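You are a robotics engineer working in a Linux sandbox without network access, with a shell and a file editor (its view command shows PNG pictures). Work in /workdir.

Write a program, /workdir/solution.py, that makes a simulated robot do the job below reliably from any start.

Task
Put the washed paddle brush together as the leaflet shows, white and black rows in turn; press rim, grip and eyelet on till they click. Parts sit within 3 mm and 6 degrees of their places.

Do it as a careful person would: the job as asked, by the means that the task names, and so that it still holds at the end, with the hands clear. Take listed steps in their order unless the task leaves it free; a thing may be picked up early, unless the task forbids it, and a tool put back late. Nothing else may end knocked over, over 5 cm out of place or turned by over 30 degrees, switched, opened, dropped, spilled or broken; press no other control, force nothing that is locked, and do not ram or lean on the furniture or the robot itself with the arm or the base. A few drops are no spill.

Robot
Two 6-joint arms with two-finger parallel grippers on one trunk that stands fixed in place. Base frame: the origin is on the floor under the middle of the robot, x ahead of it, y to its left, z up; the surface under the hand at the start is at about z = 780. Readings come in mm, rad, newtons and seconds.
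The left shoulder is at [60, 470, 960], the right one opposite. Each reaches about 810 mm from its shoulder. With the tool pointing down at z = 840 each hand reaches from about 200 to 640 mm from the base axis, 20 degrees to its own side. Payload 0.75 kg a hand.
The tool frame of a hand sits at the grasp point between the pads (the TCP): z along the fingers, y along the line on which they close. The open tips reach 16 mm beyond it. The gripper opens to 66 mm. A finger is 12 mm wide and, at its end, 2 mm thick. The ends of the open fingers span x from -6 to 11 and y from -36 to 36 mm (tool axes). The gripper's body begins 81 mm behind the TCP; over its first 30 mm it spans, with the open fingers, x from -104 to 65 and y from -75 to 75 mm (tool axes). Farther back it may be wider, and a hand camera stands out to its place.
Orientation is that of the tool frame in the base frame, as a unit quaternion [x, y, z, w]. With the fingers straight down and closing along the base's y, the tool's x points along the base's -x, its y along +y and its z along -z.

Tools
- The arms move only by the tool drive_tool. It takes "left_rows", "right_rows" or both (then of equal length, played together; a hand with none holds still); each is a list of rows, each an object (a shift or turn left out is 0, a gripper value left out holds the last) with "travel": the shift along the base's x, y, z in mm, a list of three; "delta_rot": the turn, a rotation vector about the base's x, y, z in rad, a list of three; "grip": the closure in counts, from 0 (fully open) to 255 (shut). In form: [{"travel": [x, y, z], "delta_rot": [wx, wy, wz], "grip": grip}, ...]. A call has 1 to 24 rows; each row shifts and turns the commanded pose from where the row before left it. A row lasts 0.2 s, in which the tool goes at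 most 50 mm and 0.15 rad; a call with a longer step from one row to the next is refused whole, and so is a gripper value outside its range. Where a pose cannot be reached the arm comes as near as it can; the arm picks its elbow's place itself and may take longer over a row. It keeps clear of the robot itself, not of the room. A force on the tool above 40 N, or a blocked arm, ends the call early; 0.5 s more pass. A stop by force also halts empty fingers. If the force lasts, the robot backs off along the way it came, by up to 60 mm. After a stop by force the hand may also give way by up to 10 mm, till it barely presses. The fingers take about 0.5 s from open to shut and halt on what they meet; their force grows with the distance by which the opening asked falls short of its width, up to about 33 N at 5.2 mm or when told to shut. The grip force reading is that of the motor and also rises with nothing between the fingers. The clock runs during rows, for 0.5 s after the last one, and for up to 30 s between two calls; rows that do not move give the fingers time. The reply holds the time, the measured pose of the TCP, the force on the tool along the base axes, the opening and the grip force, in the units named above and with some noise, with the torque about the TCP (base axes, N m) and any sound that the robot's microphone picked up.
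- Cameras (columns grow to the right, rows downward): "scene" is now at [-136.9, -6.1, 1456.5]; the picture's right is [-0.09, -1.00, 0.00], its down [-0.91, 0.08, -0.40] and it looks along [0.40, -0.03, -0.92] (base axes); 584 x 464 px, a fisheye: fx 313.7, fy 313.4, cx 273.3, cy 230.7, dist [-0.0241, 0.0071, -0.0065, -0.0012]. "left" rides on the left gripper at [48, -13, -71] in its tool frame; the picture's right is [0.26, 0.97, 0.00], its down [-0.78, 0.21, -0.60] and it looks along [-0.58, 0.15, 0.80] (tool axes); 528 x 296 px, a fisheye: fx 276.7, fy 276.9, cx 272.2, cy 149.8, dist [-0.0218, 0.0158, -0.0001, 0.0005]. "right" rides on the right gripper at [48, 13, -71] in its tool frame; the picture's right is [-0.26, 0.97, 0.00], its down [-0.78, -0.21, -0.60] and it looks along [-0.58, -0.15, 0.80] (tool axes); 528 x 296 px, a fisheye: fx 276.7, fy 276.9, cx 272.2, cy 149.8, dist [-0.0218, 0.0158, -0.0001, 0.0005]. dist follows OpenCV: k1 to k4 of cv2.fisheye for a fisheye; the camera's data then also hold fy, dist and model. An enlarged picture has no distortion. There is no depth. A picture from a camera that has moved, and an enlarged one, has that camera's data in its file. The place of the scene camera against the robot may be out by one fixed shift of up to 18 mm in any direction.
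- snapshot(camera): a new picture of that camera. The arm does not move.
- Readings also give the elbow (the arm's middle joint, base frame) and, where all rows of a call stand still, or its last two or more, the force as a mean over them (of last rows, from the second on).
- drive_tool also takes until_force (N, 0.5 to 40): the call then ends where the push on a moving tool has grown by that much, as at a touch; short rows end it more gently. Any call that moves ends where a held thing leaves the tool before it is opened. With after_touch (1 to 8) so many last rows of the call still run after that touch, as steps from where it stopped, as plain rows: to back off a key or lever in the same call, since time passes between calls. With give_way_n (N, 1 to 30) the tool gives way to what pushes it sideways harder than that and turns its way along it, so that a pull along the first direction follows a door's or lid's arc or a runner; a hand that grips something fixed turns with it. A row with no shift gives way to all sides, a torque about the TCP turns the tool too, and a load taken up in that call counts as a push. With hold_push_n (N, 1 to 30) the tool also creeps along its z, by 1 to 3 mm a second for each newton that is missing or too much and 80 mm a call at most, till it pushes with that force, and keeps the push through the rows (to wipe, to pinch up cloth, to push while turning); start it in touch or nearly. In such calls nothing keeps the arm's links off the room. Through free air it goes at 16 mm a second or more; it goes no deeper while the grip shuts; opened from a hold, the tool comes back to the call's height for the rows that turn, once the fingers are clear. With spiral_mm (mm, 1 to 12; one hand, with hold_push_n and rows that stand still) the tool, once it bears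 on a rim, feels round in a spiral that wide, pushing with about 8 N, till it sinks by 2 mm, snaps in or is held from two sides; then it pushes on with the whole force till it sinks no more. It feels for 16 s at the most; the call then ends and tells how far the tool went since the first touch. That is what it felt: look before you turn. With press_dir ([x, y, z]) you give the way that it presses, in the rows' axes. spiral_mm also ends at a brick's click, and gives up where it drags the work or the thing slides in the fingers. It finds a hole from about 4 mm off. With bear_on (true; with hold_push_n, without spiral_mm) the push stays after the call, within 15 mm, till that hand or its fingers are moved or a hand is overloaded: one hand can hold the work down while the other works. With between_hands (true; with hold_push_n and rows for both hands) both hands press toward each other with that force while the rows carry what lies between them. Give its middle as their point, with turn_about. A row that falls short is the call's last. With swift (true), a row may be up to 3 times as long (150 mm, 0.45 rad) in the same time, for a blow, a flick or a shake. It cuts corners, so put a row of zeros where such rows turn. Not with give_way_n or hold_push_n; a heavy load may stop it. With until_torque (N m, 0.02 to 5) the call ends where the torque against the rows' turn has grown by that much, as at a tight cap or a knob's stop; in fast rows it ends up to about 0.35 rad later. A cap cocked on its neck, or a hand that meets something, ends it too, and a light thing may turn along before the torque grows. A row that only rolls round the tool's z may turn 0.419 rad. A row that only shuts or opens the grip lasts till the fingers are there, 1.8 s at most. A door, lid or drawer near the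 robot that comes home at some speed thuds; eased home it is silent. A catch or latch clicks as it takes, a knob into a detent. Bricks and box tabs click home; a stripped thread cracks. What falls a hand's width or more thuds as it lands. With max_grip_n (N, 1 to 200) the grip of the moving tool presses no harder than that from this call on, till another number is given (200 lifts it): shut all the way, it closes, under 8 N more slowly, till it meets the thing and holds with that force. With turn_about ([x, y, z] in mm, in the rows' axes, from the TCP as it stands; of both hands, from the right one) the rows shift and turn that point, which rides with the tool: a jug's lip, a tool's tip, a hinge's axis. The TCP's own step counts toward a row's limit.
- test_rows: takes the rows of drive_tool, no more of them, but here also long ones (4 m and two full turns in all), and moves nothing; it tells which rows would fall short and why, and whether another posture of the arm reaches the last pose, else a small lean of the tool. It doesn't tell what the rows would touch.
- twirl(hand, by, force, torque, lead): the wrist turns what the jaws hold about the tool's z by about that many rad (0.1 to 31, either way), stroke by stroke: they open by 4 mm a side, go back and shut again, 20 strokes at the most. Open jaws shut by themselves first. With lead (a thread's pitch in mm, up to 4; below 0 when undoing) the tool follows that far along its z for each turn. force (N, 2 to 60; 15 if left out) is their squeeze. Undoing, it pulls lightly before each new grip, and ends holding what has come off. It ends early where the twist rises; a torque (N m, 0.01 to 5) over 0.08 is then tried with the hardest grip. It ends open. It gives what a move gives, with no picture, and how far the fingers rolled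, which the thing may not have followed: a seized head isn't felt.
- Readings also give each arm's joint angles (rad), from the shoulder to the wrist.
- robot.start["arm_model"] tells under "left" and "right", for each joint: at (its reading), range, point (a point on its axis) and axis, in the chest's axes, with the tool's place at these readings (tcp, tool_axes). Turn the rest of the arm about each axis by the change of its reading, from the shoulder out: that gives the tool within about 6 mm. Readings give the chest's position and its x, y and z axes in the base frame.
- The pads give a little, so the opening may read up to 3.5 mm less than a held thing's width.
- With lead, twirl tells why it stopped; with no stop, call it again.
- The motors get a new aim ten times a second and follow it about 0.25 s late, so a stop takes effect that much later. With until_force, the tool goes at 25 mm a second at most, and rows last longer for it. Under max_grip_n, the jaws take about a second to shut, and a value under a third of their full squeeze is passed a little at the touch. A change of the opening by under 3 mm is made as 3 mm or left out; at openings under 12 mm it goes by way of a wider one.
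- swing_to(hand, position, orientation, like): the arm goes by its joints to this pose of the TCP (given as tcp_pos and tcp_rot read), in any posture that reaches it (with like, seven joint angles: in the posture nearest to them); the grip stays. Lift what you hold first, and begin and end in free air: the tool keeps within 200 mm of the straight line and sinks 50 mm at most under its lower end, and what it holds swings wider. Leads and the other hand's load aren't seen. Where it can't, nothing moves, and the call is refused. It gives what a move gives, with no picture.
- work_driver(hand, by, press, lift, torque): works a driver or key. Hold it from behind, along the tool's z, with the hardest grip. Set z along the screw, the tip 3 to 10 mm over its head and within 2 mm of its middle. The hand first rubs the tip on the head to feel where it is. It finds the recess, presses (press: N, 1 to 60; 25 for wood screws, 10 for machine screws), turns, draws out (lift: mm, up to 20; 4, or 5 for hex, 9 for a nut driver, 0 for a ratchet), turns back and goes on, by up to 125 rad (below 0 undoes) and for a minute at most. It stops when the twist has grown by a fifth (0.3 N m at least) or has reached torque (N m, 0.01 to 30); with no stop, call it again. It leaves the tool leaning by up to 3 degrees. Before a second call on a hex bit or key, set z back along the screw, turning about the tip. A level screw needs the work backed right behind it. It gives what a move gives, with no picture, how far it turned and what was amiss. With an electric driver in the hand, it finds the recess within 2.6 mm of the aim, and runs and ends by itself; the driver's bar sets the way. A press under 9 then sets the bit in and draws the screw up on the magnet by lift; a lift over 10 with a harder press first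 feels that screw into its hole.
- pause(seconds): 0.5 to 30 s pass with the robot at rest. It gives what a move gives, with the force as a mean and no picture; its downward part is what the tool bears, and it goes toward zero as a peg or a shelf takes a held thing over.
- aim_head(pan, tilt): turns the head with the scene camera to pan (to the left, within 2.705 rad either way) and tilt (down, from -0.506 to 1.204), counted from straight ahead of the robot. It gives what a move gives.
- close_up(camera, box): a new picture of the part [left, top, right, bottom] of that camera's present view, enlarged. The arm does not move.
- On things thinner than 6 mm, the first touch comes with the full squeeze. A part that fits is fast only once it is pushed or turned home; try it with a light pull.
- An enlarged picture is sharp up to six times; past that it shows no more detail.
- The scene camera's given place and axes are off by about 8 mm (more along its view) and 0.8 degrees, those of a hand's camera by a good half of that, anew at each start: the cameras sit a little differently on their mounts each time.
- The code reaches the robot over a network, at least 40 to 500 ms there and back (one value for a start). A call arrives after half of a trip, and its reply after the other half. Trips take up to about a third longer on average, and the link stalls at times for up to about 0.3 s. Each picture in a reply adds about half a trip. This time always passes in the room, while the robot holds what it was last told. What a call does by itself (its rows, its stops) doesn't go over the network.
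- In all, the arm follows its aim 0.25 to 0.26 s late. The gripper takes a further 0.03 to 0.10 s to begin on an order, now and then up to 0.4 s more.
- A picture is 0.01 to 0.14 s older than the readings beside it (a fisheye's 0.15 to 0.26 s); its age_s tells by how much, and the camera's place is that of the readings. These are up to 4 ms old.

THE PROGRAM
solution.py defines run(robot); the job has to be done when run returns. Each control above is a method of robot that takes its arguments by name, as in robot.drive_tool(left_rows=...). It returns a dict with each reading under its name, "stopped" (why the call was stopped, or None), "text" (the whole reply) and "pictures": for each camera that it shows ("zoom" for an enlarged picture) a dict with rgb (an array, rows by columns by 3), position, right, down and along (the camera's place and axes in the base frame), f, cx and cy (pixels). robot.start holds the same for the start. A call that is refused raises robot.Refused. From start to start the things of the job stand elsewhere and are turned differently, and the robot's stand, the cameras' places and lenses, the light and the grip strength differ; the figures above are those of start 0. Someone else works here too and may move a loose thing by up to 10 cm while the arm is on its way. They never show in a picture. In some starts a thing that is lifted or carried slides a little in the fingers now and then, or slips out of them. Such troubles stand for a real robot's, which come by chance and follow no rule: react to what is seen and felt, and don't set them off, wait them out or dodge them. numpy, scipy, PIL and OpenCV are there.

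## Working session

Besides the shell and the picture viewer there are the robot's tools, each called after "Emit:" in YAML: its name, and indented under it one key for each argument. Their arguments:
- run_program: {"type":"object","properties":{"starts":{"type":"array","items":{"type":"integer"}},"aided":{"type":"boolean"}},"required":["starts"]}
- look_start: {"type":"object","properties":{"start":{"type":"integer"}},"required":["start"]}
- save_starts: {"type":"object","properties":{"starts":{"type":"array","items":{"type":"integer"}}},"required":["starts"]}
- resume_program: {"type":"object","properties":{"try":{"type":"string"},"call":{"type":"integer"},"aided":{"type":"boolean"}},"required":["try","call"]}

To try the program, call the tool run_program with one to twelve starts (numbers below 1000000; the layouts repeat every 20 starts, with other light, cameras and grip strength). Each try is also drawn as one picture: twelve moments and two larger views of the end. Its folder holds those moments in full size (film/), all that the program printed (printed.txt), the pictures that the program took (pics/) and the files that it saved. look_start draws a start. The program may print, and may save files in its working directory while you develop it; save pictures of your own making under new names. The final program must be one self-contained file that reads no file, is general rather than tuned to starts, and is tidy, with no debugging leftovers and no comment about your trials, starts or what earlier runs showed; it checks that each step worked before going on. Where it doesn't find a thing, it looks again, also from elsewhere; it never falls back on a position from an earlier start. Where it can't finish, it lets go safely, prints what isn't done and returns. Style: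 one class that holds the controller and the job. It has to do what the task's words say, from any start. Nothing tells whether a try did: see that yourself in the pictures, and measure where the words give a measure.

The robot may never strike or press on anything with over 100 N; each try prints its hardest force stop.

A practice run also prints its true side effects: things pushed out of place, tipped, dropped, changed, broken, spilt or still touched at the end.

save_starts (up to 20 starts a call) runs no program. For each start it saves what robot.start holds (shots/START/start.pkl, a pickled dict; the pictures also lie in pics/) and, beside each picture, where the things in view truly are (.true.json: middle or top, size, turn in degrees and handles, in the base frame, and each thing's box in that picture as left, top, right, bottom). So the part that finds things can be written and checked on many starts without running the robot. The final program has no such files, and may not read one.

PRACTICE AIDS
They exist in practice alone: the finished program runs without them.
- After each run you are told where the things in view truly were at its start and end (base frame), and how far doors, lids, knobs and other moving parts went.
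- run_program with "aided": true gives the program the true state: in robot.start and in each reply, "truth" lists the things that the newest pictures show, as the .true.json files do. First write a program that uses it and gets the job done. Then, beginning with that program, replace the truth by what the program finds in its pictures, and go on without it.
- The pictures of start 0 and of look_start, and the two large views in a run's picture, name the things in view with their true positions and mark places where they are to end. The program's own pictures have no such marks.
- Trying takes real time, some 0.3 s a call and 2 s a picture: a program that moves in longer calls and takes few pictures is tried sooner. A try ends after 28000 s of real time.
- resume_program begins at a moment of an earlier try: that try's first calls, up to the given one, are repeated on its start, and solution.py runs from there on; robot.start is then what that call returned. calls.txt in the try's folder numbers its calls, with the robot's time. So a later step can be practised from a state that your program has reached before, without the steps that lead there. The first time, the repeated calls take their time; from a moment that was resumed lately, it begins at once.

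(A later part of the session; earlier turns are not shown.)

```bash
cd /workdir; cat src/c_see.py
```

```text
# ---------------------------------------------------------------- pictures

def camera_pose(picture):
    axes = np.stack([picture["right"], picture["down"], picture["along"]], 1)
    return compose(picture["position"], Rotation.from_matrix(axes).as_matrix())


def fisheye_pixels(lens, points):
    """Where points given in the camera's axes fall in its plain picture."""
    radius = np.maximum(norm(points[:, :2], axis=1), 1e-9)
    angle = np.arctan2(radius, points[:, 2])
    bent = angle * np.polyval([*lens["dist"][::-1], 1], angle ** 2)
    return [lens["cx"], lens["cy"]] + points[:, :2] * (bent / radius)[:, None] * [lens["f"], lens["fy"]]


def in_picture(lens, points, border):
    where = fisheye_pixels(lens, points)
    return ((where > border) & (where < np.array(lens["rgb"].shape[1::-1]) - border)).all(1)


def greys(rgb):
    """The colour casts of some of a picture's bright and nearly neutral places, which are mostly the table."""
    log = np.log(cv2.resize(rgb.astype(np.float32), (24, 18), interpolation=cv2.INTER_AREA).reshape(-1, 3) + 10)
    return (log - log[:, 1:2])[(np.ptp(log, axis=1) < 0.22) & (log.min(1) > np.percentile(log.max(1), 90) - 0.4)]


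def make_view(picture, cast):
    """An enlarged picture, evenly exposed, freed of its colour cast and smoothed, with its camera's data."""
    rgb = (picture["rgb"] * np.exp(-cast)).astype(np.float32)
    rgb *= 200 / max(np.percentile(rgb.max(2), 90), 20)
    return SimpleNamespace(
        rgb=picture["rgb"], f=picture["f"], centre=np.array([picture["cx"], picture["cy"]]),
        pose=camera_pose(picture), smooth=cv2.GaussianBlur(rgb, (0, 0), 0.8) + 25, size=np.array(rgb.shape[1::-1]))


def colour_score(smooth, colour):
    """From -1 to 1: how well the pixels match one of the parts' colours."""
    if " or " in colour:
        return np.maximum(*(colour_score(smooth, one) for one in colour.split(" or ")))
    log = np.log(smooth)
    red, green, blue = np.moveaxis(log, -1, 0)
    if colour == "purple":
        score = np.minimum(blue - green - 0.16, 2 * (red - green - 0.04)) / 0.06
    elif colour == "red":
        score = (red - green - 0.35) / 0.12
    elif colour == "teal":
        score = (green - red - 0.17) / 0.08
    elif colour == "wood":
        score = np.minimum(red - blue - 0.25, 0.33 - red + green) / 0.08
    elif colour == "ivory":
        score = np.minimum(np.minimum(red - blue - 0.025, 0.15 - np.ptp(log, axis=-1)) / 0.04, (blue - 4.7) / 0.2)
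    elif colour == "light":
        score = np.minimum((log.min(-1) - 4.7) / 0.25, (0.17 - np.ptp(log, axis=-1)) / 0.06)
    else:
        score = np.minimum((4.6 - log.max(-1)) / 0.2, (0.2 - np.ptp(log, axis=-1)) / 0.06)
    return np.clip(score, -1, 1)


def pixels(view, points):
    """Where points given in the camera's axes fall in the picture."""
    return view.centre + view.f * points[..., :2] / np.maximum(points[..., 2:], 1)


def sample(image, where, border=cv2.BORDER_REPLICATE):
    return cv2.remap(image, where.astype(np.float32), None, cv2.INTER_LINEAR, borderMode=border)


def best_step(score, spread):
    """Cross-entropy search for the step with the highest score."""
    best, root = np.zeros((1, len(spread))), np.diag(spread)
    for count in (1200, 600, 400, 400, 400, 400, 400, 400):
        centres = best[RANDOM.integers(len(best), size=count)]
        steps = np.vstack([best, centres + RANDOM.standard_normal((count, len(spread))) @ root.T])
        best = steps[np.argsort(-score(steps))[:30]]
        root = np.linalg.cholesky(0.5 * np.cov(best.T) + 0.05 * root @ root.T)
    return best[0]


def surroundings(shape, eye):
    """The points round a shape at which an eye in its frame does not see it."""
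    behind = shape.around + (0 if shape.period else 30) * unit(shape.around - eye)
    return shape.around[~hidden(behind, eye, moved(np.eye(4), shape.solids, 1.0))]


def fit_colour(view, shape, pose, spread, screens):
    """A rough pose in the camera's axes: the part's colour inside its outline, and not around it."""
    score = colour_score(view.smooth[::2, ::2], shape.colour)
    rows, columns = np.mgrid[:score.shape[0]:3, :score.shape[1]:3]
    rays = np.c_[(2 * np.c_[columns.ravel(), rows.ravel()] - view.centre) / view.f, np.ones(rows.size)]
    distance = max(pose[2, 3], 50)
    covered = hidden(rays * distance * 1.2, np.zeros(3), screens).reshape(rows.shape)
    score[cv2.resize(covered.astype(np.uint8), score.shape[::-1]) > 0] = 0
    score = cv2.GaussianBlur(score, (0, 0), view.f / distance * 0.4)
    prior = pose
    for scale in (1.0, 0.3):
        around = surroundings(shape, inv(pose)[:3, 3])
        points = np.vstack([shape.inside, around])
        weights = np.r_[np.full(len(shape.inside), 1 / len(shape.inside)), np.full(len(around), -1 / len(around))]
        base = offset(prior, pose)

        def value(steps):
            local = points @ turn(steps[:, 3:]).transpose(0, 2, 1) + steps[:, None, :3]
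            seen = sample(score, pixels(view, apply(pose, local)) / 2, cv2.BORDER_CONSTANT)
            return seen @ weights - 0.006 * (((steps + base) / spread) ** 2).sum(1)

        step = best_step(value, spread * scale)
        pose = nudge(pose, step)
    return pose


def edge_profiles(view, shape, pose, screens, reach, stride):
    """For the edge samples in sight: edge strength across them, and their shift for a step of the pose."""
    eye = inv(pose)[:3, 3]
    points, tangents = np.hsplit(facing(shape, eye)[:, :6], 2)
    seen = apply(pose, points)
    where = pixels(view, seen)
    keep = ((where > 4) & (where < view.size - 5)).all(1) & ~hidden(seen, np.zeros(3), screens)
    keep &= ~hidden(points, eye, moved(np.eye(4), shape.opaque, -0.1))
    if keep.sum() < 8:
        return None
    points, seen, where = points[keep], seen[keep], where[keep]
    along = unit(pixels(view, seen + 0.1 * tangents[keep] @ pose[:3, :3].T) - where)
    across = along[:, ::-1] * [1, -1]
    shifts = np.arange(-reach - 2, reach + 3) * stride
    spots = where[:, None] + across[:, None] * shifts[:, None]
    levels = sum(sample(view.smooth, spots + k * along[:, None]) for k in (-3, -1.5, 0, 1.5, 3)) / 5

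    def change(values):
        return values[:, 4:] - values[:, :-4] if stride <= 0.5 else values[:, 3:-1] - values[:, 1:-3]

    colour = colour_score(levels, shape.colour)
    strength = norm(change(levels) / levels.mean(1, keepdims=True), axis=2)
    if shape.colour == "ivory":
        strength += 0.12 * np.abs(change(colour))
    slope = view.f / seen[:, 2:] * np.c_[across, -(across * seen[:, :2]).sum(1) / seen[:, 2]] @ pose[:3, :3]
    outward = np.cross(tangents[keep], [0, 0, 1])
    brink, border = shape.edges[keep, 6:].T
    sign = border * np.sign((slope * outward).sum(1))
    weight = np.minimum(3 / (norm(where[:, None] - where, axis=2) < 1.2 * view.f / norm(eye)).sum(1), 1)
    return SimpleNamespace(
        where=where, strength=strength, fading=np.maximum((colour[:, :-4] - colour[:, 4:]) * sign[:, None], 0) / 2,
        weight=weight / weight.sum(), trust=weight * (1 - 0.7 * brink * (((eye - points) * outward).sum(1) > 0)),
        jacobian=np.c_[slope, np.cross(points, slope)])


def nearest_edges(profile, stride, width):
    """For each sample the shift in pixels to the likeliest edge, and that edge's weight."""
    strength = profile.strength
    left, middle, right = strength[:, :-2], strength[:, 1:-1], strength[:, 2:]
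    shifts = (np.arange(middle.shape[1]) - middle.shape[1] // 2) * stride
    weight = middle ** 2 / (middle ** 2 + 0.06 ** 2) * ((middle >= left) & (middle >= right))
    pick = np.argmax(weight * middle ** 0.3 * np.exp(-0.5 * (shifts / width) ** 2), 1)
    a, b, c, weight = (values[np.arange(len(pick)), pick] for values in (left, middle, right, weight))
    return shifts[pick] + np.clip(0.5 * (a - c) / np.minimum(a - 2 * b + c, -1e-6), -0.5, 0.5) * stride, weight


def fit_edges(view, shape, pose, prior, spread, screens, doubt):
    """Lays the shape's edges on the picture's, from a pose that is right to within doubt (mm)."""
    per_mm = view.f / norm(pose[:3, 3])
    extent = np.abs(shape.edges[:, :3]).max()
    while doubt * per_mm > 2.0:
        stride = max(1.0, doubt * per_mm / 6)
        reach = int(3 * doubt * per_mm / stride) + 2
        profile = edge_profiles(view, shape, pose, screens, reach, stride)
        if profile is None:
            break
        table = profile.strength / (profile.strength + 0.12) + 1.5 * profile.fading
        table = cv2.GaussianBlur(table, (0, 1), doubt * per_mm / stride / 7) - table.mean(1, keepdims=True)
        base, rows = offset(prior, pose), np.arange(len(table))

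        def value(steps):
            column = np.rint(steps @ profile.jacobian.T / stride + reach).astype(int).clip(0, 2 * reach)
            return table[rows, column] @ profile.weight - 0.002 * (((steps + base) / spread) ** 2).sum(1)

        step = best_step(value, np.minimum(spread, doubt * np.r_[1, 1, 1.5, np.full(3, 1.5 / extent)]))
        pose = nudge(pose, step)
        doubt /= 2.5
    match = count = 0
    for width in (3.0, 2.5, 2.0, 1.5, 1.2, 1.0):
        profile = edge_profiles(view, shape, pose, screens, 14, 0.5)
        if profile is None:
            break
        shift, weight = nearest_edges(profile, 0.5, width)
        base, step = offset(prior, pose), np.zeros(6)
        for _ in range(4):
            rest = shift - profile.jacobian @ step
            weighted = profile.jacobian.T * (0.4 * weight * profile.trust / (1 + (rest / (0.6 * width)) ** 2) ** 2)
            step = np.linalg.solve(weighted @ profile.jacobian + np.diag(spread ** -2.0),
                                   weighted @ shift - base / spread ** 2)
        pose = nudge(pose, step)
        match, count = np.average(weight * np.exp(-0.5 * (rest / 1.2) ** 2), weights=profile.trust), len(rest)
    return SimpleNamespace(pose=pose, match=match, share=count / len(shape.edges))


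def locate(view, shape, prior, spread, screens):
    """The best fit of a shape near a prior pose, both in the camera's axes."""
    doubt = spread[:2].max()
    fits = [fit_edges(view, shape, prior, prior, spread, screens, 0.5)]
    for attempt in range(4):
        if doubt < 2.5 or shape.around is None:
            start, rest = prior, doubt * (1 + attempt / 2)
        else:
            start, rest = fit_colour(view, shape, prior, spread, screens), 1.2 + 0.4 * attempt
        fits.append(fit_edges(view, shape, start, prior, spread, screens, rest))
        fits.sort(key=lambda fit: -fit.match)
        if fits[1].match > fits[0].match - 0.03 and (attempt or fits[0].match > 0.7):
            break
    return fits[0]


def tint(view, pose, points, colour, screens, unseen=0.0):
    """From -1 to 1: how well a colour shows at the points of a frame that is given in the camera's axes."""
    points = apply(pose, points)
    where = pixels(view, points)
    seen = ((where > 1) & (where < view.size - 2)).all(1) & ~hidden(points, np.zeros(3), screens)
    return colour_score(sample(view.smooth, where[None]), colour)[0, seen].mean() if seen.any() else unseen


def top_view(view, image, centre, reach, step, screens=()):
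    """The picture laid onto a level square, its rows along x and its columns along y, and which part it covers."""
    steps = np.arange(-reach, reach + step / 2, step)
    points = apply(inv(view.pose), np.stack(np.broadcast_arrays(steps[:, None], steps, 0.0), 2) + centre)
    where, coarse = pixels(view, points), points[::3, ::3]
    covered = hidden(coarse.reshape(-1, 3), np.zeros(3), screens).reshape(coarse.shape[:2])
    seen = ((where > 1) & (where < view.size - 2)).all(2) & (cv2.resize(covered.astype("f4"), where.shape[:2]) == 0)
    blur = 0.4 * step * view.f / norm(centre - view.pose[:3, 3])
    return sample(cv2.GaussianBlur(image, (0, 0), blur), where), seen


def edge_field(image, step):
    """The strength of edges from 0 to 1, times the cosine and the sine of twice their direction."""
    dx, dy = np.gradient(np.log(image), step, axis=(0, 1))
    energy = (dx * dx + dy * dy).sum(2, keepdims=True)
    return np.stack([(dx * dx - dy * dy).sum(2), (2 * dx * dy).sum(2)], 2) / (energy + 0.06 ** 2)


def stencil(shape, pose, sight, half, step):
    """How a shape at the origin shows in a top view's edge field and colour score, when seen along sight."""
    def flat(points):
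        return (points - points[:, 2:] * sight / sight[2])[:, :2] / step

    def stamp(points, values, channel):
        rows, columns = (np.rint(flat(apply(pose, points))).astype(int) + half).clip(0, 2 * half).T
        np.add.at(image, (rows, columns, channel), values / len(points))

    image = np.zeros((2 * half + 1, 2 * half + 1, 3), np.float32)
    eye = apply(inv(pose), -sight)
    edges = facing(shape, eye)
    edges = edges[~hidden(edges[:, :3], eye, moved(np.eye(4), shape.opaque, -0.1))]
    tx, ty = unit(flat(edges[:, 3:6] @ pose[:3, :3].T)).T
    stamp(edges[:, :3], ty * ty - tx * tx, 0)
    stamp(edges[:, :3], -2 * tx * ty, 1)
    stamp(shape.inside, 0.15 if shape.around is None else 0.5, 2)
    if shape.around is not None:
        stamp(surroundings(shape, eye), -0.5, 2)
    return image


def candidates(view, shape, centre, reach, screens, count=3):
    """Scores and poses in the base frame at which a shape may lie on the level of a point, within reach of it."""
    middle = shape.corners.mean(0)
    radius = norm(shape.corners - middle, axis=1).max()
    step = np.clip(radius / 28, 0.7, 2.5)
    half, lift = int((radius + 12) / step), np.array([0, 0, 6.0])
    image, seen = top_view(view, view.smooth, centre + lift, (half + round(reach / step)) * step, step, screens)
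    field = np.dstack([edge_field(image, step), colour_score(image, shape.colour) + 1]) * seen[..., None]
    field = cv2.GaussianBlur(field.astype("f4"), (0, 0), 0.8)
    poses = []
    for rest in shape.rests:
        period = 360 if abs(rest[2, 2]) < 0.9 else shape.period
        yaws = np.arange(0, period, np.degrees(3 * step / radius)) if period else [0]
        poses += [frame(yaw=yaw) @ frame(*-apply(rest, middle)[:2]) @ rest for yaw in yaws]
    best, which, found = -1, 0, []
    for index, pose in enumerate(poses):
        template = stencil(shape, frame(*-lift) @ pose, centre - view.pose[:3, 3], half, step)
        score = cv2.matchTemplate(field, template, cv2.TM_CCORR)
        best, which = np.maximum(best, score), np.where(score > best, index, which)
    for _ in range(count):
        row, column = np.unravel_index(best.argmax(), best.shape)
        shift = (np.array([row, column]) - len(best) // 2) * step
        found.append((best[row, column], frame(*centre + np.r_[shift, 0]) @ poses[which[row, column]]))
        cv2.circle(best, (int(column), int(row)), int(10 / step), -1, -1)
    return found


def like(shape, pose, other):
    """Of the poses that look like this one, the nearest to another."""
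    if not shape.period and abs(pose[2, 2]) < 0.9:
        return pose
    options = [pose @ frame(yaw=yaw) for yaw in range(0, 360, shape.period or 5)]
    return max(options, key=lambda option: np.sum(option[:3, :3] * other[:3, :3]))


def meeting(eyes, points):
    """Where two lines of sight come closest, and how far apart they pass there."""
    rays = unit(np.subtract(points, eyes))
    lengths = np.linalg.lstsq(np.c_[rays[0], -rays[1]], eyes[1] - eyes[0], rcond=None)[0]
    nearest = eyes + lengths[:, None] * rays
    return nearest.mean(0), norm(nearest[0] - nearest[1])


AREA, AREA_SIZE = np.array([140.0, -600.0]), (700, 1140)
LEAFLET_WIDTH, LEAFLET_SLOPE = 420.0, 0.4


def mosaic(views):
    """Joins enlarged pictures from one place into one that looks straight down on the whole area."""
    pose, scale = compose(views[0].pose[:3, 3], [[0, 1, 0], [1, 0, 0], [0, 0, -1]]), 1.5
    points = np.stack(np.broadcast_arrays(AREA[0] + np.arange(0, AREA_SIZE[0], 1 / scale)[:, None],
                                          AREA[1] + np.arange(0, AREA_SIZE[1], 1 / scale), TABLE), 2)
    total, weights = 0, 1e-6
    for view in views:
        where = pixels(view, apply(inv(view.pose), points))
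        weight = np.minimum(where, view.size - 1 - where).min(2, keepdims=True).clip(0, 40) ** 2
        total, weights = total + weight * sample(view.rgb.astype("f4"), where), weights + weight
    cy, cx = (pose[:2, 3] - AREA) * scale
    picture = {"rgb": total / weights, "f": scale * (pose[2, 3] - TABLE), "cx": cx, "cy": cy,
               "position": pose[:3, 3], "right": pose[:3, 0], "down": pose[:3, 1], "along": pose[:3, 2]}
    return make_view(picture, np.median(greys(picture["rgb"]), 0))


def bare_table(view):
    """A map of the area in cells of 1 mm: the table is the largest patch in it that has no sharp edge."""
    image = cv2.GaussianBlur(cv2.resize(view.smooth, AREA_SIZE[::-1], interpolation=cv2.INTER_AREA), (0, 0), 0.8)
    plain = cv2.erode((np.hypot(*np.gradient(np.log(image), axis=(0, 1))).max(2) < 0.02).astype(np.uint8), None)
    labels = cv2.connectedComponents(plain, connectivity=4)[1]
    table = labels == np.bincount(labels[100:500, 300:][plain[100:500, 300:] > 0]).argmax()
    return cv2.morphologyEx(table.astype(np.uint8), cv2.MORPH_CLOSE, np.ones((7, 7)))


def leaflet_pose(bare):
    """The middle of the leaflet's foot, which is the longest straight stretch of the bare table's far end."""
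    far = AREA_SIZE[0] - bare[::-1].argmax(0)
    ys = np.flatnonzero(far < AREA_SIZE[0] - 3)
    lines = [ys[np.abs(far[ys] - far[y] - slope * (ys - y)) < 3] for y in ys[::10] for slope in np.arange(-35, 36) / 100]
    foot = max(lines, key=len, default=[])
    if len(foot) < 160:
        return frame(x=AREA[0] + AREA_SIZE[0])
    (slope, start), left = np.polyfit(foot, far[foot], 1), foot[np.abs(foot - np.median(foot)) < 260].max()
    end = frame(*AREA + [start + slope * left, left], TABLE, -np.degrees(np.arctan(slope)))
    return end @ frame(y=4 - LEAFLET_WIDTH / 2)
```

```bash
cd /workdir; cat src/b_shapes.py; grep -n "TROUBLE" runs/028_start39/log.txt; grep -n -B8 -A3 "TROUBLE" runs/028_start39/log.txt | head -30 | cut -c1-200
```

```text
# ---------------------------------------------------------------- the parts (mm)

GROOVE_X, HOLE_X = -107.1, -160.0
SLOTS, RACK_SLOTS = 13.0 * np.arange(-3, 4), 27.0 * np.arange(-3, 4)


def finger_shape(gap):
    """Both fingers in the tool's frame, from their tips up."""
    edges, solids = [], []
    for side in (1, -1):
        def corner(front, outer, up):
            return (8.9 + 0.178 * up if front else -1 - 0.37 * up,
                    side * (gap / 2 + (1.56 + 0.449 * up if outer else 0.098 * up - 0.14)), 16 - up)

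        edges += [line(corner(*kind, 1), corner(*kind, 30), 1.6) for kind in ((1, 1), (1, 0), (0, 0))]
        edges += [line(corner(1, 0, 0), corner(1, 1, 0), 0.6), line(corner(1, 0, 0), corner(0, 0, 0), 1)]
        planes = np.array([[1, 0, 0.178, -11.75], [-1, 0, 0.37, -6.92], [0, side, 0.449, -gap / 2 - 8.74],
                           [0, -side, -0.098, gap / 2 + 1.43], [0, 0, 1, -16], [0, 0, -1, -70]])
        solids.append(planes / norm(planes[:, :3], axis=1, keepdims=True))
    return make_shape([tagged(np.vstack(edges))], solids, (0, 0, 0, 0), "dark")


def make_shape(edges, solids, size, colour, inside=(), around=(), rests=(), period=180, opaque=None):
    """A part with its foot on z = 0, which looks the same after a turn by period.

    size: from x, to x, half width, height. inside, around: where its colour shows, and where it has ended.
    rests: the other ways in which it can lie on a table.
    opaque: the solids that hide its own edges, where these are finer than the room that it takes.
    """
    corners = np.array([(x, y, z) for x in size[:2] for y in (-size[2], size[2]) for z in (0, size[3])], float)
    return SimpleNamespace(
        edges=np.vstack(edges), solids=np.array(solids), corners=corners, height=size[3], colour=colour,
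        rests=[np.eye(4), *rests], period=period, opaque=np.array(opaque or solids),
        inside=np.vstack([points[:, :3] for points in inside]) if inside else None,
        around=np.vstack([points[:, :3] for points in around]) if around else None)


def body_shape():
    """The origin lies under the middle of the tray, and the handle points along -x."""
    def beside_neck(edges):
        return edges[(edges[:, 0] > -50) | (np.abs(edges[:, 1]) > 19)]

    def handle(z, grow=0.0):
        xs, widths = (-160, -148, -135, -100, -68), np.array([13.35, 13.75, 14.1, 12.75, 11.0]) + grow
        parts = [arc(-159.8, 0, z, widths[0], 90, 270, 16)]
        for k in range(4):
            parts += [line((xs[k + 1], widths[k + 1], z), (xs[k], widths[k], z), 3.5),
                      line((xs[k], -widths[k], z), (xs[k + 1], -widths[k + 1], z), 3.5)]
        return np.vstack(parts)

    edges = [tagged(beside_neck(outline(0, 6.9, 52, 28.95, 9.4, (30, 14, 3))), brink=True, border=True),
             tagged(beside_neck(outline(0, 0.5, 52, 29, 9.4, (8, 4, 1)))),
             tagged(outline(0, 6.9, 48.5, 26, 6, (24, 14, 2)), hollow=True, brink=True),
             tagged(outline(GROOVE_X, 11, 33.2, 7.85, 4.8, (24, 5, 3)), hollow=True, brink=True),
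             tagged(arc(HOLE_X, 0, 11, 6.2, count=30), hollow=True, border=True),
             tagged(handle(9.8), brink=True, border=True), tagged(handle(1.6)[::2])]
    solids = (walls(0, 51.7, 28.7, 48.5, 26, 0, 6.8, 3) + walls(GROOVE_X, 46, 11.3, 33.2, 7.85, 0, 10.4)
              + [box(-49, 49, -26, 26, 0, 4), box(-170, -53, -9, 9, 0, 9), box(-163, -90, -12.5, 12.5, 1, 7)])
    return make_shape(edges, solids, (-173, 52, 29, 11), "purple",
                      [outline(0, 7, 50.3, 27.3, 8), handle(11, -2.5)],
                      [beside_neck(outline(0, 7, 54.5, 31.5, 11)), handle(10, 2.5)], period=360)


def cushion_shape():
    edges = [tagged(outline(0, 9.9, 48, 25.5, 5.5, (30, 14, 2)), brink=True, border=True),
             tagged(outline(0, 0.2, 47.7, 25.3, 5.5, (14, 8, 1)), border=True)]
    solids = [box(-45.7, 45.7, 23.1, 25.2, 0, 9.8), box(-45.7, 45.7, -25.2, -23.1, 0, 9.8),
              box(-47.6, 47.6, -22, 22, 0, 3.5), box(-47.6, -42.2, -23, 23, 0, 9.8)]
    for x in SLOTS:
        edges.append(tagged(outline(x, 9.9, 3.15, 23.1, 0, (3, 10, 0)), hollow=True, brink=True))
        solids.append(box(x + 3.2, min(x + 9.8, 47.6), -23, 23, 0, 9.8))
    return make_shape(edges, solids, (-48, 48, 25.5, 10), "red",
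                      [outline(0, 10, 46, 24, 3), grid(SLOTS[1:] - 6.5, (-15, 0, 15), 10)],
                      [outline(0, z, 50.5, 28, 5) for z in (0, 10)])


def rim_shape():
    edges = [tagged(outline(0, 9.4, 51.75, 28.8, 9.4, (30, 14, 3)), brink=True, border=True),
             tagged(outline(0, 0, 51.8, 28.9, 9.4, (12, 6, 2))),
             tagged(outline(0, 10, 44.25, 19.35, 4.1, (30, 14, 2)), hollow=True, border=True)]
    solids = walls(0, 51.3, 28.4, 48.5, 26, 0, 9.1, 3) + walls(0, 50, 27, 44.7, 19.6, 8, 9.7, 3)
    return make_shape(edges, solids, (-52, 52, 29, 10), "purple",
                      [outline(0, 10, 50, 27, 8), outline(0, 10, 46.5, 21.5, 5)],
                      [outline(0, 10, 54.5, 31.5, 11), outline(0, 10, 42, 17, 3)])


def grip_shape():
    edges = [tagged(outline(0, 10.9, 32.9, 7.4, 4.9, (30, 5, 4)), brink=True, border=True),
             tagged(outline(0, 0.3, 32.8, 7.1, 4.9, (20, 4, 3)), border=True)]
    solids = [box(-30, 30, -7.1, 7.1, 0.5, 10.6), box(-32.5, 32.5, -4, 4, 0.5, 10.6)]
    return make_shape(edges, solids, (-33, 33, 7.5, 12), "dark",
                      [outline(0, z, 31.5, 6, 3, (14, 3, 1)) for z in (2, 10)],
                      [outline(0, z, 35.5, 10, 6, (20, 5, 2)) for z in (0, 11)])


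def eyelet_shape():
    """A flanged tube. Its flanks are where they show to an eye on the x axis."""
    circles = [(15.5, 7.95), (14.6, 8.75), (10, 8.75), (1.2, 5.98), (15.5, 4.53), (14.9, 3.9)]
    edges = [tagged(arc(0, 0, z, radius), brink=z == 14.6) for z, radius in circles]
    edges += [tagged(line((0, side * radius, low), (0, side * radius, high), 1))
              for side in (-1, 1) for radius, low, high in ((8.75, 10.3, 14.3), (5.98, 1.6, 9.6))]
    solids = ([box(4, 8.4, -2.2, 2.2, 10, 14.6) @ frame(yaw=yaw) for yaw in range(0, 360, 30)]
              + [box(-5.4, 5.4, -2.2, 2.2, 0, 10) @ frame(yaw=yaw) for yaw in range(0, 180, 45)])
    return make_shape(edges, solids, (-8.75, 8.75, 8.75, 15.5), "ivory",
                      [arc(0, 0, z, radius, count=16) for z, radius in ((14.5, 7.3), (11, 7.8), (6, 5), (1.2, 4.8))],
                      [arc(0, 0, z, radius) for z, radius in ((17.3, 7), (15, 10.7), (10, 10.7), (4, 8), (-1.7, 6))],
                      rests=[frame(-7, 0, 5.4, pitch=73), frame(0, 0, 15.5, pitch=180)], period=0)


def board_shape():
    edges = [tagged(outline(0, 8, 117.5, 75, 0, (40, 26, 0)), brink=True, border=True),
             tagged(outline(0, 0, 117.5, 75, 0, (20, 13, 0)), border=True)]
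    return make_shape(edges, [box(-117.2, 117.2, -74.7, 74.7, 0, 7.7)], (-117.5, 117.5, 75, 8), "wood",
                      [outline(0, 8, 113, 71), outline(0, 8, 80, 62)], [outline(0, z, 122, 79.5) for z in (0, 8)])


def rack_shape():
    edges = [tagged(outline(0, 15.8, 94.9, 27.9, 2, (40, 14, 1)), brink=True, border=True),
             tagged(outline(0, 8.3, 94.9, 27.9, 2, (20, 6, 1)), border=True)]
    edges += [tagged(outline(x, 16, 3.5, 23.45, 0, (3, 10, 0)), hollow=True, border=True) for x in RACK_SLOTS]
    return make_shape(edges, [box(-94.4, 94.4, -27.6, 27.6, 0, 15)], (-103, 103, 38, 34), "teal",
                      [outline(0, 16, 93, 26, 0, (40, 10, 0)),
                       grid(np.r_[RACK_SLOTS - 6, RACK_SLOTS + 6], (-20, -7, 7, 20), 16)],
                      [outline(0, z, 98, 31, 0, (40, 10, 0)) for z in (10, 16)]
                      + [grid(RACK_SLOTS, range(-21, 22, 3), 16.5)])


def row_shape(white):
    """A strip along x with nine ball-tipped pins or eight tufts."""
    edges = [tagged(outline(0, 6, 22.3, 2.5, 0, (30, 8, 0)), brink=True),
             tagged(outline(0, 0, 22.3, 2.5, 0, (24, 6, 0)))]
    strip, pins = box(-22.3, 22.3, -2.5, 2.5, 0, 6), []
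    for x in np.arange(-16, 17, 4) if white else np.arange(-15.75, 16, 4.5):
        edges += [tagged(line((x + side * 0.75, 0, 11), (x + side * (0.75 if white else 1.1), 0, 19), 4))
                  for side in (-1, 1)]
        edges.append(tagged(arc(x, 0, 22, 1.1, count=6) if white else line((x - 1, 0, 20.3), (x + 1, 0, 20.3))))
        pins.append(box(x - 0.7, x + 0.7, -0.7, 0.7, 6, 20))
    return make_shape(edges, [strip, box(-17, 17, -1, 1, 6, 21)], (-22.3, 22.3, 2.5, 23 if white else 21),
                      "light" if white else "dark", [grid(range(-20, 21, 2), (-1.5, 1.5), 5.5)],
                      rests=[frame(0, 16, 2.5, roll=90)], opaque=[strip, *pins])


def facing(shape, eye):
    """A shape's edges for an eye in its frame: those of a round one turn with the eye."""
    if shape.period:
        return shape.edges
    axes = turn([0, 0, np.arctan2(eye[1], eye[0])]).T
    return np.c_[shape.edges[:, :3] @ axes, shape.edges[:, 3:6] @ axes, shape.edges[:, 6:]]


def squashed(shape, scale):
    """The shape made narrower, as rubber is between the fingers."""
    return SimpleNamespace(**{**vars(shape), "edges": shape.edges * [1, scale, 1, 1, 1, 1, 1, 1],
                              "opaque": shape.opaque / [1, scale, 1, 1]})


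def joined(brush, shape, seat, outlined):
    """The brush's shape with one more part in its seat. Only a part that fits snugly lends its edges."""
    edges = [brush.edges]
    if outlined:
        edges.append(np.c_[apply(seat, shape.edges[:, :3]), shape.edges[:, 3:6] @ seat[:3, :3].T,
                           shape.edges[:, 6], np.zeros(len(shape.edges))])
    edges, solids = np.vstack(edges), np.vstack([brush.solids, moved(seat, shape.solids)])
    return SimpleNamespace(**{**vars(brush), "edges": edges, "solids": solids, "opaque": solids,
                              "colour": "purple or red"})
284:784 TROUBLE the row 2 is not in its place call 518
276-773    settle 0 [-2.2  0.3 -5.9 -0.3  1.1  0. ]
277-776  sunk insert [ 1.1  1.2  0.6 -0.  -0.5 -0. ] 5.8
278-777    fit 189 fit row 2 0.60 0.60 0.9 [-0.1  0.3 -0.   0.5  0.  -0.3] z787.6 T(491 443 799 y-133)
279-777    fit 190 refit body 0.68 0.48 0.8 [-0.1  0.5  0.1  0.  -0.   0. ] z779.7 T(477 427 785 y47)
280-777  contact [ 0.5  1.4  0.4  0.5 -0.5 -0.3] out 0.6 T(491 443 799 y-133)
281-784    fit 191 refit body 0.77 0.50 0.9 [ 0.  -0.1  0.1 -0.  -0.1 -0. ] z779.8 T(477 427 785 y47)
282-784    fit 192 inspe row 2 0.68 0.51 1.0 [-0.2  0.9  0.3 -2.  -0.2  0.3] z787.8 T(491 443 799 y-133)
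283-784  seat row 2 [ 0.6  1.4  0.4  0.6 -0.5 -0.3] out 0.6 T(491 443 799 y-133)
284:784 TROUBLE the row 2 is not in its place call 518
285-794    fit 193 searc row 2 0.55 0.77 -0.4 [-31.1 -36.8  15.1 -73.8  71.1 -68.6] z802.1 T(491 443 799 y-133)
286-794    fit 194 searc row 2 0.71 0.70 -0.7 [-25.8 -13.9   7.   -4.9   3.6 -89.7] z794.3 T(491 443 799 y-133)
287-794    fit 195 searc row 2 0.64 0.60 1.0 [ -0.8  -5.   11.2 -92.7  -0.3   0.8] z798.7 T(491 443 799 y-133)
```

```bash
cd /workdir; grep -n "grip" runs/028_start38/log.txt | grep -v SURVEY | head -40 | cut -c1-170; echo; grep -h "second" runs/02[678]_start*/log.txt | cut -c1-80 | tr '\n' ';'
```

```text
130:500    fit 93 adopt grip 0.79 0.15 0.2 [ 1.1  0.9  0.3  0.5 -0.2 -0.2] z780.3 T(321 -37 786 y-129)
335:1040 CHECK ['rim', 'grip', 'eyelet']
385:1221    fit 253 searc grip 0.91 0.77 0.5 [ 0.7  2.   0.2 -1.3  2.5 -2.9] z780.2 T(321 -37 786 y-129)
386:1221    fit 254 searc grip 0.92 0.78 0.6 [ 0.2  2.   1.8 -0.4  2.5 -3. ] z781.8 T(321 -37 786 y-129)
387:1221    fit 255 searc grip 0.88 0.74 0.5 [ 1.1  2.  -1.5 -2.7 -1.5 -3.3] z778.5 T(321 -37 786 y-129)
388:1221    fit 256 searc grip 0.88 0.74 0.5 [ 1.1  2.1  0.5 -0.   0.  -3.1] z780.5 T(321 -37 786 y-129)
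389:1221    fit 257 searc grip 0.86 0.74 0.5 [ 1.2  2.1  0.7 -0.  -0.  -3.1] z780.7 T(321 -37 786 y-129)
390:1228    fit 258 searc grip 0.80 0.78 0.6 [ 8.1 -1.5  9.1  7.8  3.6  0.5] z789.6 T(321 -37 786 y-129)
391:1228    fit 259 searc grip 0.76 0.78 0.7 [ 6.5 -1.2  7.4  6.9  2.1  0.3] z787.9 T(321 -37 786 y-129)
392:1228    fit 260 searc grip 0.77 0.78 0.6 [ 9.  -1.8 11.2  9.3  0.6  0. ] z791.8 T(321 -37 786 y-129)
393:1228    fit 261 searc grip 0.69 0.78 0.4 [ 7.8  0.1 -1.4  0.1 -0.  -0. ] z779.2 T(321 -37 786 y-129)
394:1228    fit 262 searc grip 0.68 0.78 0.4 [ 8.7 -0.2 -0.2  0.1  0.  -0.1] z780.4 T(321 -37 786 y-129)
395:1228    fit 263 searc grip 0.81 0.78 0.5 [ -2.1   0.3 -15.6 -10.7  -1.5  -0.3] z774.4 T(321 -37 786 y-129)
396:1228    fit 264 searc grip 0.75 0.77 0.5 [ -1.6   0.2 -15.1 -10.4  -0.6  -0.1] z774.8 T(321 -37 786 y-129)
397:1228    fit 265 searc grip 0.78 0.78 0.5 [-11.2   0.3 -16.4 -11.2  -4.3  -0.8] z774.1 T(321 -37 786 y-129)
398:1228    fit 266 searc grip 0.65 0.78 0.5 [ -2.9   0.8 -16.4  -7.7  -3.6  -0.6] z773.6 T(321 -37 786 y-129)
399:1228    fit 267 searc grip 0.65 0.78 0.5 [ -1.7   0.8 -15.7  -7.7  -3.6  -0.6] z774.3 T(321 -37 786 y-129)
401:1228 PICK left grip (317 -38 774 y53 t4) grasp 5 lean 5 stretch 542 call 789
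402:1239    fit 268 refit grip 0.65 0.78 -0.0 [-1.8 -1.2  1.5  0.2 -0.  -0.5] z776.0 T(321 -37 786 y-129)
404:1245    fit 269 refit grip 0.65 0.78 0.2 [-0.2  0.8  0.5 -0.1 -0.1  0.2] z776.5 T(321 -37 786 y-129)
405:1251    fit 270 fit grip 0.41 0.66 0.5 [-2.4  0.6  1.4 -0.5 -0.9  0.1] z819.1 T(321 -37 828 y-128)
406:1251    fit 271 fit grip 0.87 0.62 0.5 [-2.9 -0.2  4.8 -1.3 -0.5  0.3] z822.6 T(321 -37 828 y-128)
408:1251 INSERT grip (499 465 780 y46 t0) stretch 364 call 802
409:1261    fit 272 fit grip 0.86 0.58 0.9 [ 0.1 -0.   0.1 -0.1  0.1 -0.1] z815.6 T(438 391 821 y45)
411:1264    fit 274 fit grip 0.87 0.58 0.9 [-0.  -0.   0.1  0.1 -0.2 -0. ] z802.1 T(439 391 807 y45)
414:1272    fit 276 fit grip 0.80 0.57 0.9 [-0.1  0.  -0.1  0.1  0.2 -0. ] z796.3 T(440 389 801 y46)
418:1305    fit 278 fit grip 0.79 0.57 0.9 [-0.  -0.  -0.   0.  -0.1 -0.1] z791.5 T(438 390 797 y45)
422:1309    fit 280 fit grip 0.89 0.58 0.9 [ 0.1  0.   0.   0.  -0.1 -0. ] z803.8 T(439 390 809 y46)
425:1316    fit 282 fit grip 0.83 0.57 0.9 [-0.1 -0.  -0.   0.1  0.1 -0.1] z796.0 T(439 390 801 y46)
429:1343    fit 284 fit grip 0.73 0.58 0.9 [-0.   0.   0.  -0.  -0.1  0.1] z791.5 T(438 390 797 y46)
430:1343    fit 285 fit grip 0.73 0.57 0.9 [ 0.  0.  0. -0. -0.  0.] z791.5 T(438 390 797 y46)
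431:1343    fit 286 fit grip 0.58 0.63 0.9 [-0.9 -0.3  1.7  0.8  1.7  0.8] z793.2 T(438 390 797 y46)
435:1348    fit 288 fit grip 0.89 0.58 0.9 [ 0.  -0.   0.1  0.  -0.1 -0. ] z802.8 T(439 390 808 y46)
438:1362    fit 290 fit grip 0.84 0.57 0.9 [-0.1  0.  -0.  -0.   0.1  0.1] z795.1 T(438 389 800 y46)
442:1366    fit 292 fit grip 0.78 0.57 0.9 [ 0.  -0.  -0.1  0.1 -0.1 -0.2] z791.5 T(437 389 797 y45)
446:1369    fit 294 fit grip 0.88 0.58 0.9 [ 0.1  0.   0.1  0.  -0.1  0. ] z803.5 T(438 390 808 y45)
449:1387    fit 296 fit grip 0.87 0.58 0.9 [-0. -0. -0. -0.  0.  0.] z796.3 T(438 388 801 y46)
453:1400    fit 298 fit grip 0.82 0.58 0.9 [-0.   0.1 -0.1 -0.1  0.   0.1] z791.2 T(438 389 797 y46)
457:1404    fit 300 fit grip 0.88 0.58 0.9 [ 0.1 -0.1  0.   0.1 -0.1 -0.2] z802.1 T(438 389 807 y46)
460:1415    fit 302 fit grip 0.85 0.57 0.9 [-0.   0.  -0.1 -0.   0.1 -0. ] z796.0 T(439 390 801 y46)

951  second None;1036  second (432 103 797 y101 t99);1502  second None;1584  second None;1661  second None;834  second None;888  second None;920  second (543 517 789 y-13 t0);1213  second (656 -363 790 y86 t86);1083  second None;1126  second None;1286  second None;1362  second None;1420  second None;1505  second None;1532  second None;1653  second None;1678  second None;1730  second None;958  second None;987  second None;1255  second (771 -344 781 y-19 t89);859  second (405 -331 777 y1 t3);933  second (375 -32 776 y103 t4);967  second (376 -25 786 y104 t11);1000  second (377 -24 789 y102 t14);1034  second (376 -31 778 y103 t1);1212  second (622 -293 788 y-0 t0);1278  second (370 -27 779 y0 t0);1103  second (287 -204 779 y151 t4);1249  second (426 -248 785 y-105 t73);1137  second (546 -126 778 y108 t8);1276  second (498 -393 788 y0 t0);1114  second (748 -359 779 y160 t3);1194  second (430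 -9 778 y164 t0);1316  second (369 -364 780 y0 t0);1383  second (395 -6 780 y0 t0);989  second (297 -225 785 y165 t9);1178  second (478 -298 788 y-0 t0);194  second (565 -122 785 y172 t0);1050  second (437 -151 791 y136 t92);1076  second None;1105  second None;1329  second None;1462  second None;1489  second None;1541  second None;1571  second None;1621  second None;1650  second None;1711  second None;895  second (380 2 791 y-166 t4);4402  second None;4494  second None;4534  second None;4594  second None;4625  second None;4693  second None;4792  second None;4875  second None;4959  second (589 -46 776 y19 t90);893  second (582 -57 778 y19 t0);1054  second (589 111 781 y-0 t0);949  second (547 -51 781 y176 t15);980  second (563 -47 779 y177 t3);1006  second (554 -45 780 y176 t0);1071  second (373 2 779 y166 t0);1250  second (586 -88 781 y-0 t0);1327  second (342 4 780 y-0 t0);1026  second (531 -324 788 y22 t7);1049  second (531 -323 787 y22 t6);1305  second (318 -133 782 y-0 t0);1228  second (318 -31 774 y53 t4);    self.call("pause", seconds=0.6);190  second (536 -132 788 y173 t4);804  second (464 478 783 y47 t93);
```

```bash
cd /workdir; cat src/a_geom.py | head -80; cat dev/ed.py; cat dev/show.py
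```

```text
from itertools import product
from types import SimpleNamespace

import cv2
import numpy as np
from scipy.optimize import least_squares
from scipy.spatial.transform import Rotation

inv = np.linalg.inv
norm = np.linalg.norm
RANDOM = np.random.default_rng(0)
TABLE = 780.0
TIP = np.array([3.9, 0.0, 16.0])  # the middle of the fingers' ends in the tool's frame


# ---------------------------------------------------------------- frames

def frame(x=0.0, y=0.0, z=0.0, yaw=0.0, pitch=0.0, roll=0.0):
    """A 4 x 4 pose from a place in mm and angles in degrees."""
    pose = np.eye(4)
    pose[:3, :3] = Rotation.from_euler("ZYX", [yaw, pitch, roll], degrees=True).as_matrix()
    pose[:3, 3] = x, y, z
    return pose


def compose(place, axes):
    pose = np.eye(4)
    pose[:3, :3], pose[:3, 3] = axes, place
    return pose


def apply(pose, points):
    return np.asarray(points, float) @ pose[:3, :3].T + pose[:3, 3]


def turn(vector):
    return Rotation.from_rotvec(vector).as_matrix()


def rotvec(axes):
    return Rotation.from_matrix(axes[:3, :3]).as_rotvec()


def nudge(pose, step):
    """The pose shifted and turned in its own axes."""
    return pose @ compose(step[:3], turn(step[3:]))


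def offset(pose, other):
    """The step that nudges pose onto other."""
    between = inv(pose) @ other
    return np.r_[between[:3, 3], rotvec(between)]


def raised(pose, height):
    return frame(z=height) @ pose


def levelled(pose, height=TABLE):
    return frame(pose[0, 3], pose[1, 3], height, yaw_of(pose))


def yaw_of(pose):
    return np.degrees(np.arctan2(pose[1, 0], pose[0, 0]))


def tilt_of(pose):
    return np.degrees(np.arccos(np.clip(pose[2, 2], -1, 1)))


def wrap(angle, period=360.0):
    return (angle + period / 2) % period - period / 2


def unit(vectors):
    return vectors / np.maximum(norm(vectors, axis=-1, keepdims=True), 1e-9)


# ---------------------------------------------------------------- edges and solids
# An edge sample is a row of point and tangent. A solid is six planes, negative inside.

def sub(path,*pairs):
    path='/workdir/'+path;s=open(path).read()
    for a,b in zip(pairs[::2],pairs[1::2]):
        assert s.count(a)==1,(path,a,s.count(a))
        s=s.replace(a,b)
    open(path,'w').write(s)
def cut(path,start,end,new):
    path='/workdir/'+path;s=open(path).read();assert s.count(start)==1,(start,s.count(start));i=s.index(start);j=s.index(end,i) if end else len(s)
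    open(path,'w').write(s[:i]+new+s[j:])
import sys
from lib import *
def getfit(run,fits,n):
    d=[f for f in fits if f['n']==n][0];rgb=cv2.imread('/workdir/runs/%s/view%03d.jpg'%(run,d['view']))[...,::-1]
    v=make_view(dict(rgb=rgb,f=d['f'],cx=d['centre'][0],cy=d['centre'][1],position=d['cam'][:3,3],right=d['cam'][:3,0],down=d['cam'][:3,1],along=d['cam'][:3,2]),cast(run,fits,d['arm']));return v,d
_c={}
def cast(run,fits,arm):
    if (run,arm) not in _c:_c[run,arm]=np.median(np.vstack([greys(cv2.imread('/workdir/runs/%s/view%03d.jpg'%(run,n))[...,::-1]) for n in sorted({d['view'] for d in fits if d['arm']==arm})[:30]]),0)
    return _c[run,arm]
_d={}
def fits_of(run):
    if run not in _d:_d[run]=pickle.load(open(f'/workdir/runs/{run}/dump.pkl','rb'))[1]
    return _d[run]
if __name__=='__main__':
    import os
    if os.path.exists('v/a.png'):os.remove('v/a.png')
    cols,sc=int(sys.argv[1]),float(sys.argv[2]);ims=[]
    for n in sys.argv[3:]:
        if '_' in n:a,b=n.split('_');run='%03d_start%s'%(int(a),b);continue
        v,d=getfit(run,fits_of(run),int(n.rstrip('cp')));ims.append(draw(v,d['shape'],d['prior'] if 'p' in n else d['pose'],d['screens'],sc,'%s %s %s %.2f'%(run.split('start')[1],n,d['name'],d['match']),'c' in n))
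    save(ims,cols)
```

```bash
cd /workdir; for f in runs/02[5678]_start*/log.txt; do echo "$f: $(grep TROUBLE $f | cut -d' ' -f3- | sed 's/ call.*//' | cut -c1-60| head -5 | tr '\n' ';')"; done; cat src/d_arm.py | sed -n 1,75p
```

```text
runs/025_start0/log.txt: 
runs/025_start1/log.txt: 
runs/025_start10/log.txt: 
runs/025_start11/log.txt: 
runs/025_start12/log.txt: 
runs/025_start13/log.txt: 
runs/025_start14/log.txt: 
runs/025_start18/log.txt: 
runs/025_start19/log.txt: 
runs/025_start8/log.txt: 
runs/026_start0/log.txt: the row 2 was not found;the row 3 was not found;the row 3 was not found;the row 3 was not found;the row 3 was not found;
runs/026_start1/log.txt: the row 5 was not found;the row 3 was not found;the row 3 was not found;the row 3 was not found;
runs/026_start10/log.txt: no grasp for the body was found;the row 5 was not found;the row 5 was not found;the row 5 was not found;the row 5 was not found;
runs/026_start12/log.txt: the row 4 was not found;the row 4 was not found;the row 4 was not found;the row 4 was not found;
runs/026_start13/log.txt: the grip is not where it was;
runs/026_start7/log.txt: 
runs/027_start10/log.txt: 
runs/027_start11/log.txt: 
runs/027_start12/log.txt: 
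runs/027_start17/log.txt: 
runs/027_start19/log.txt: the row 2 was not found;the row 2 was not found;the row 2 was not found;the row 2 was not found;the row 2 was not found;
runs/027_start6/log.txt: the cushion has moved;the row 4 does not go in;the row 4 does not go in;the row 4 does not go in;the row 4 does not go in;
runs/028_start26/log.txt: the body is not where it was;
runs/028_start28/log.txt: 
runs/028_start30/log.txt: a move was stopped: stopped in row 4 (left hand): the held t;the body is not where it was;a move was stopped: stopped in row 24 (right hand): the held;the rim is not in its place;the body was not found;
runs/028_start34/log.txt: 
runs/028_start38/log.txt: the body has moved;the grip does not go in;the grip does not go in;
runs/028_start39/log.txt: the row 2 is not in its place;


# ---------------------------------------------------------------- arm geometry

JOINTS = [0, 1, 3, 4, 5, 6]
STIFFNESS = np.array([270, 270, 270, 55, 55, 55]) * 1e3

# The joints stick and slip, so each is brought to rest from one side after a short run-up (rad).
APPROACH = np.array([1, 1, 1, -1, -1, 1])
RUN_UP = np.array([6, 8, 9, 15, 18, 14]) * 1e-3
SCATTER = np.array([1.5, 2.5, 3.0, 2.2, 2.5, 3.0]) * 1e-3


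def make_arm(start, name):
    """An arm's links, its camera, and what is learnt about it while it works."""
    model, chest = start["arm_model"][name], start["chest position"]
    points = np.array(model["point"])[JOINTS] + chest
    upper, mirror = points[2] - points[1], -np.sign(model["axis"][0][2])
    mount = inv(read_pose(start, name)) @ camera_pose(start["pictures"][name])
    return SimpleNamespace(
        name=name, shoulder=points[1], limits=np.array(model["range"])[JOINTS],
        signs=np.array([mirror, 1, 1, mirror, 1, mirror]),
        upper=norm(upper), crank=np.arccos(upper[2] / norm(upper)) - model["at"][1],
        fore=norm(points[4] - points[2]), hand=norm(np.add(model["tcp"], chest) - points[4]),
        lens=start["pictures"][name], given_mount=mount, mount=mount,
        aim=None, lead=np.zeros(6), bias=np.zeros(6), shift=np.zeros(3), parked=False,
        calibrated=False, held=None, index=None, in_hand=None, anchor=None, width=None, held_match=None, origin=None)


def read_pose(reply, name):
    return compose(reply[name + "_tcp_pos"], Rotation.from_quat(reply[name + "_tcp_rot"]).as_matrix())


def spin(axis, angle):
    cos, sin, i, j = np.cos(angle), np.sin(angle), (axis + 1) % 3, (axis + 2) % 3
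    axes = np.eye(3)
    axes[i, i], axes[i, j], axes[j, i], axes[j, j] = cos, -sin, sin, cos
    return axes


def chain(arm, q):
    """The tool's pose, and a point on each joint's axis with that axis."""
    plane = spin(2, -q[0])
    fore = plane @ spin(1, q[1] + q[2] - np.pi / 2)
    bent = fore @ spin(0, -q[3]) @ spin(1, q[4])
    elbow = arm.shoulder + arm.upper * (plane @ spin(1, q[1] + arm.crank))[:, 2]
    wrist = elbow + arm.fore * fore[:, 0]
    pose = compose(wrist + arm.hand * bent[:, 0], bent @ spin(0, -q[5]) @ spin(1, np.pi / 2))
    return (pose, np.array([arm.shoulder, arm.shoulder, elbow, wrist, wrist, wrist]),
            np.array([[0, 0, -1], plane[:, 1], plane[:, 1], -fore[:, 0], bent[:, 1], -bent[:, 0]]))


def forward(arm, q):
    return chain(arm, q)[0]


def jacobian(arm, q, point):
    """How a point that rides with the tool shifts and turns with each joint."""
    _, origins, axes = chain(arm, q)
    return np.hstack([np.cross(axes, point - origins), axes]).T


def postures(arm, poses):
    """For any array of poses the elbow-up joint angles, the arm's stretch, and whether it is clear of its limits."""
    tool_x, tool_y, tool_z, place = np.moveaxis(poses[..., :3, :], (-1, -2), (0, 1))
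    x, y, z = (place[k] - arm.hand * tool_z[k] - arm.shoulder[k] for k in range(3))
    stretch = np.sqrt(x * x + y * y + z * z)
    span = stretch.clip(170, arm.upper + arm.fore - 5)
    lean, swivel = np.arctan2(np.hypot(x, y), z), np.arctan2(y, x)
    upper = lean - np.arccos((span ** 2 + arm.upper ** 2 - arm.fore ** 2) / (2 * span * arm.upper))
    fore = lean + np.arccos((span ** 2 + arm.fore ** 2 - arm.upper ** 2) / (2 * span * arm.fore))
    cos, sin = np.cos(swivel), np.sin(swivel)

    def along(axis):
        return np.sin(fore) * (cos * axis[0] + sin * axis[1]) + np.cos(fore) * axis[2]
```

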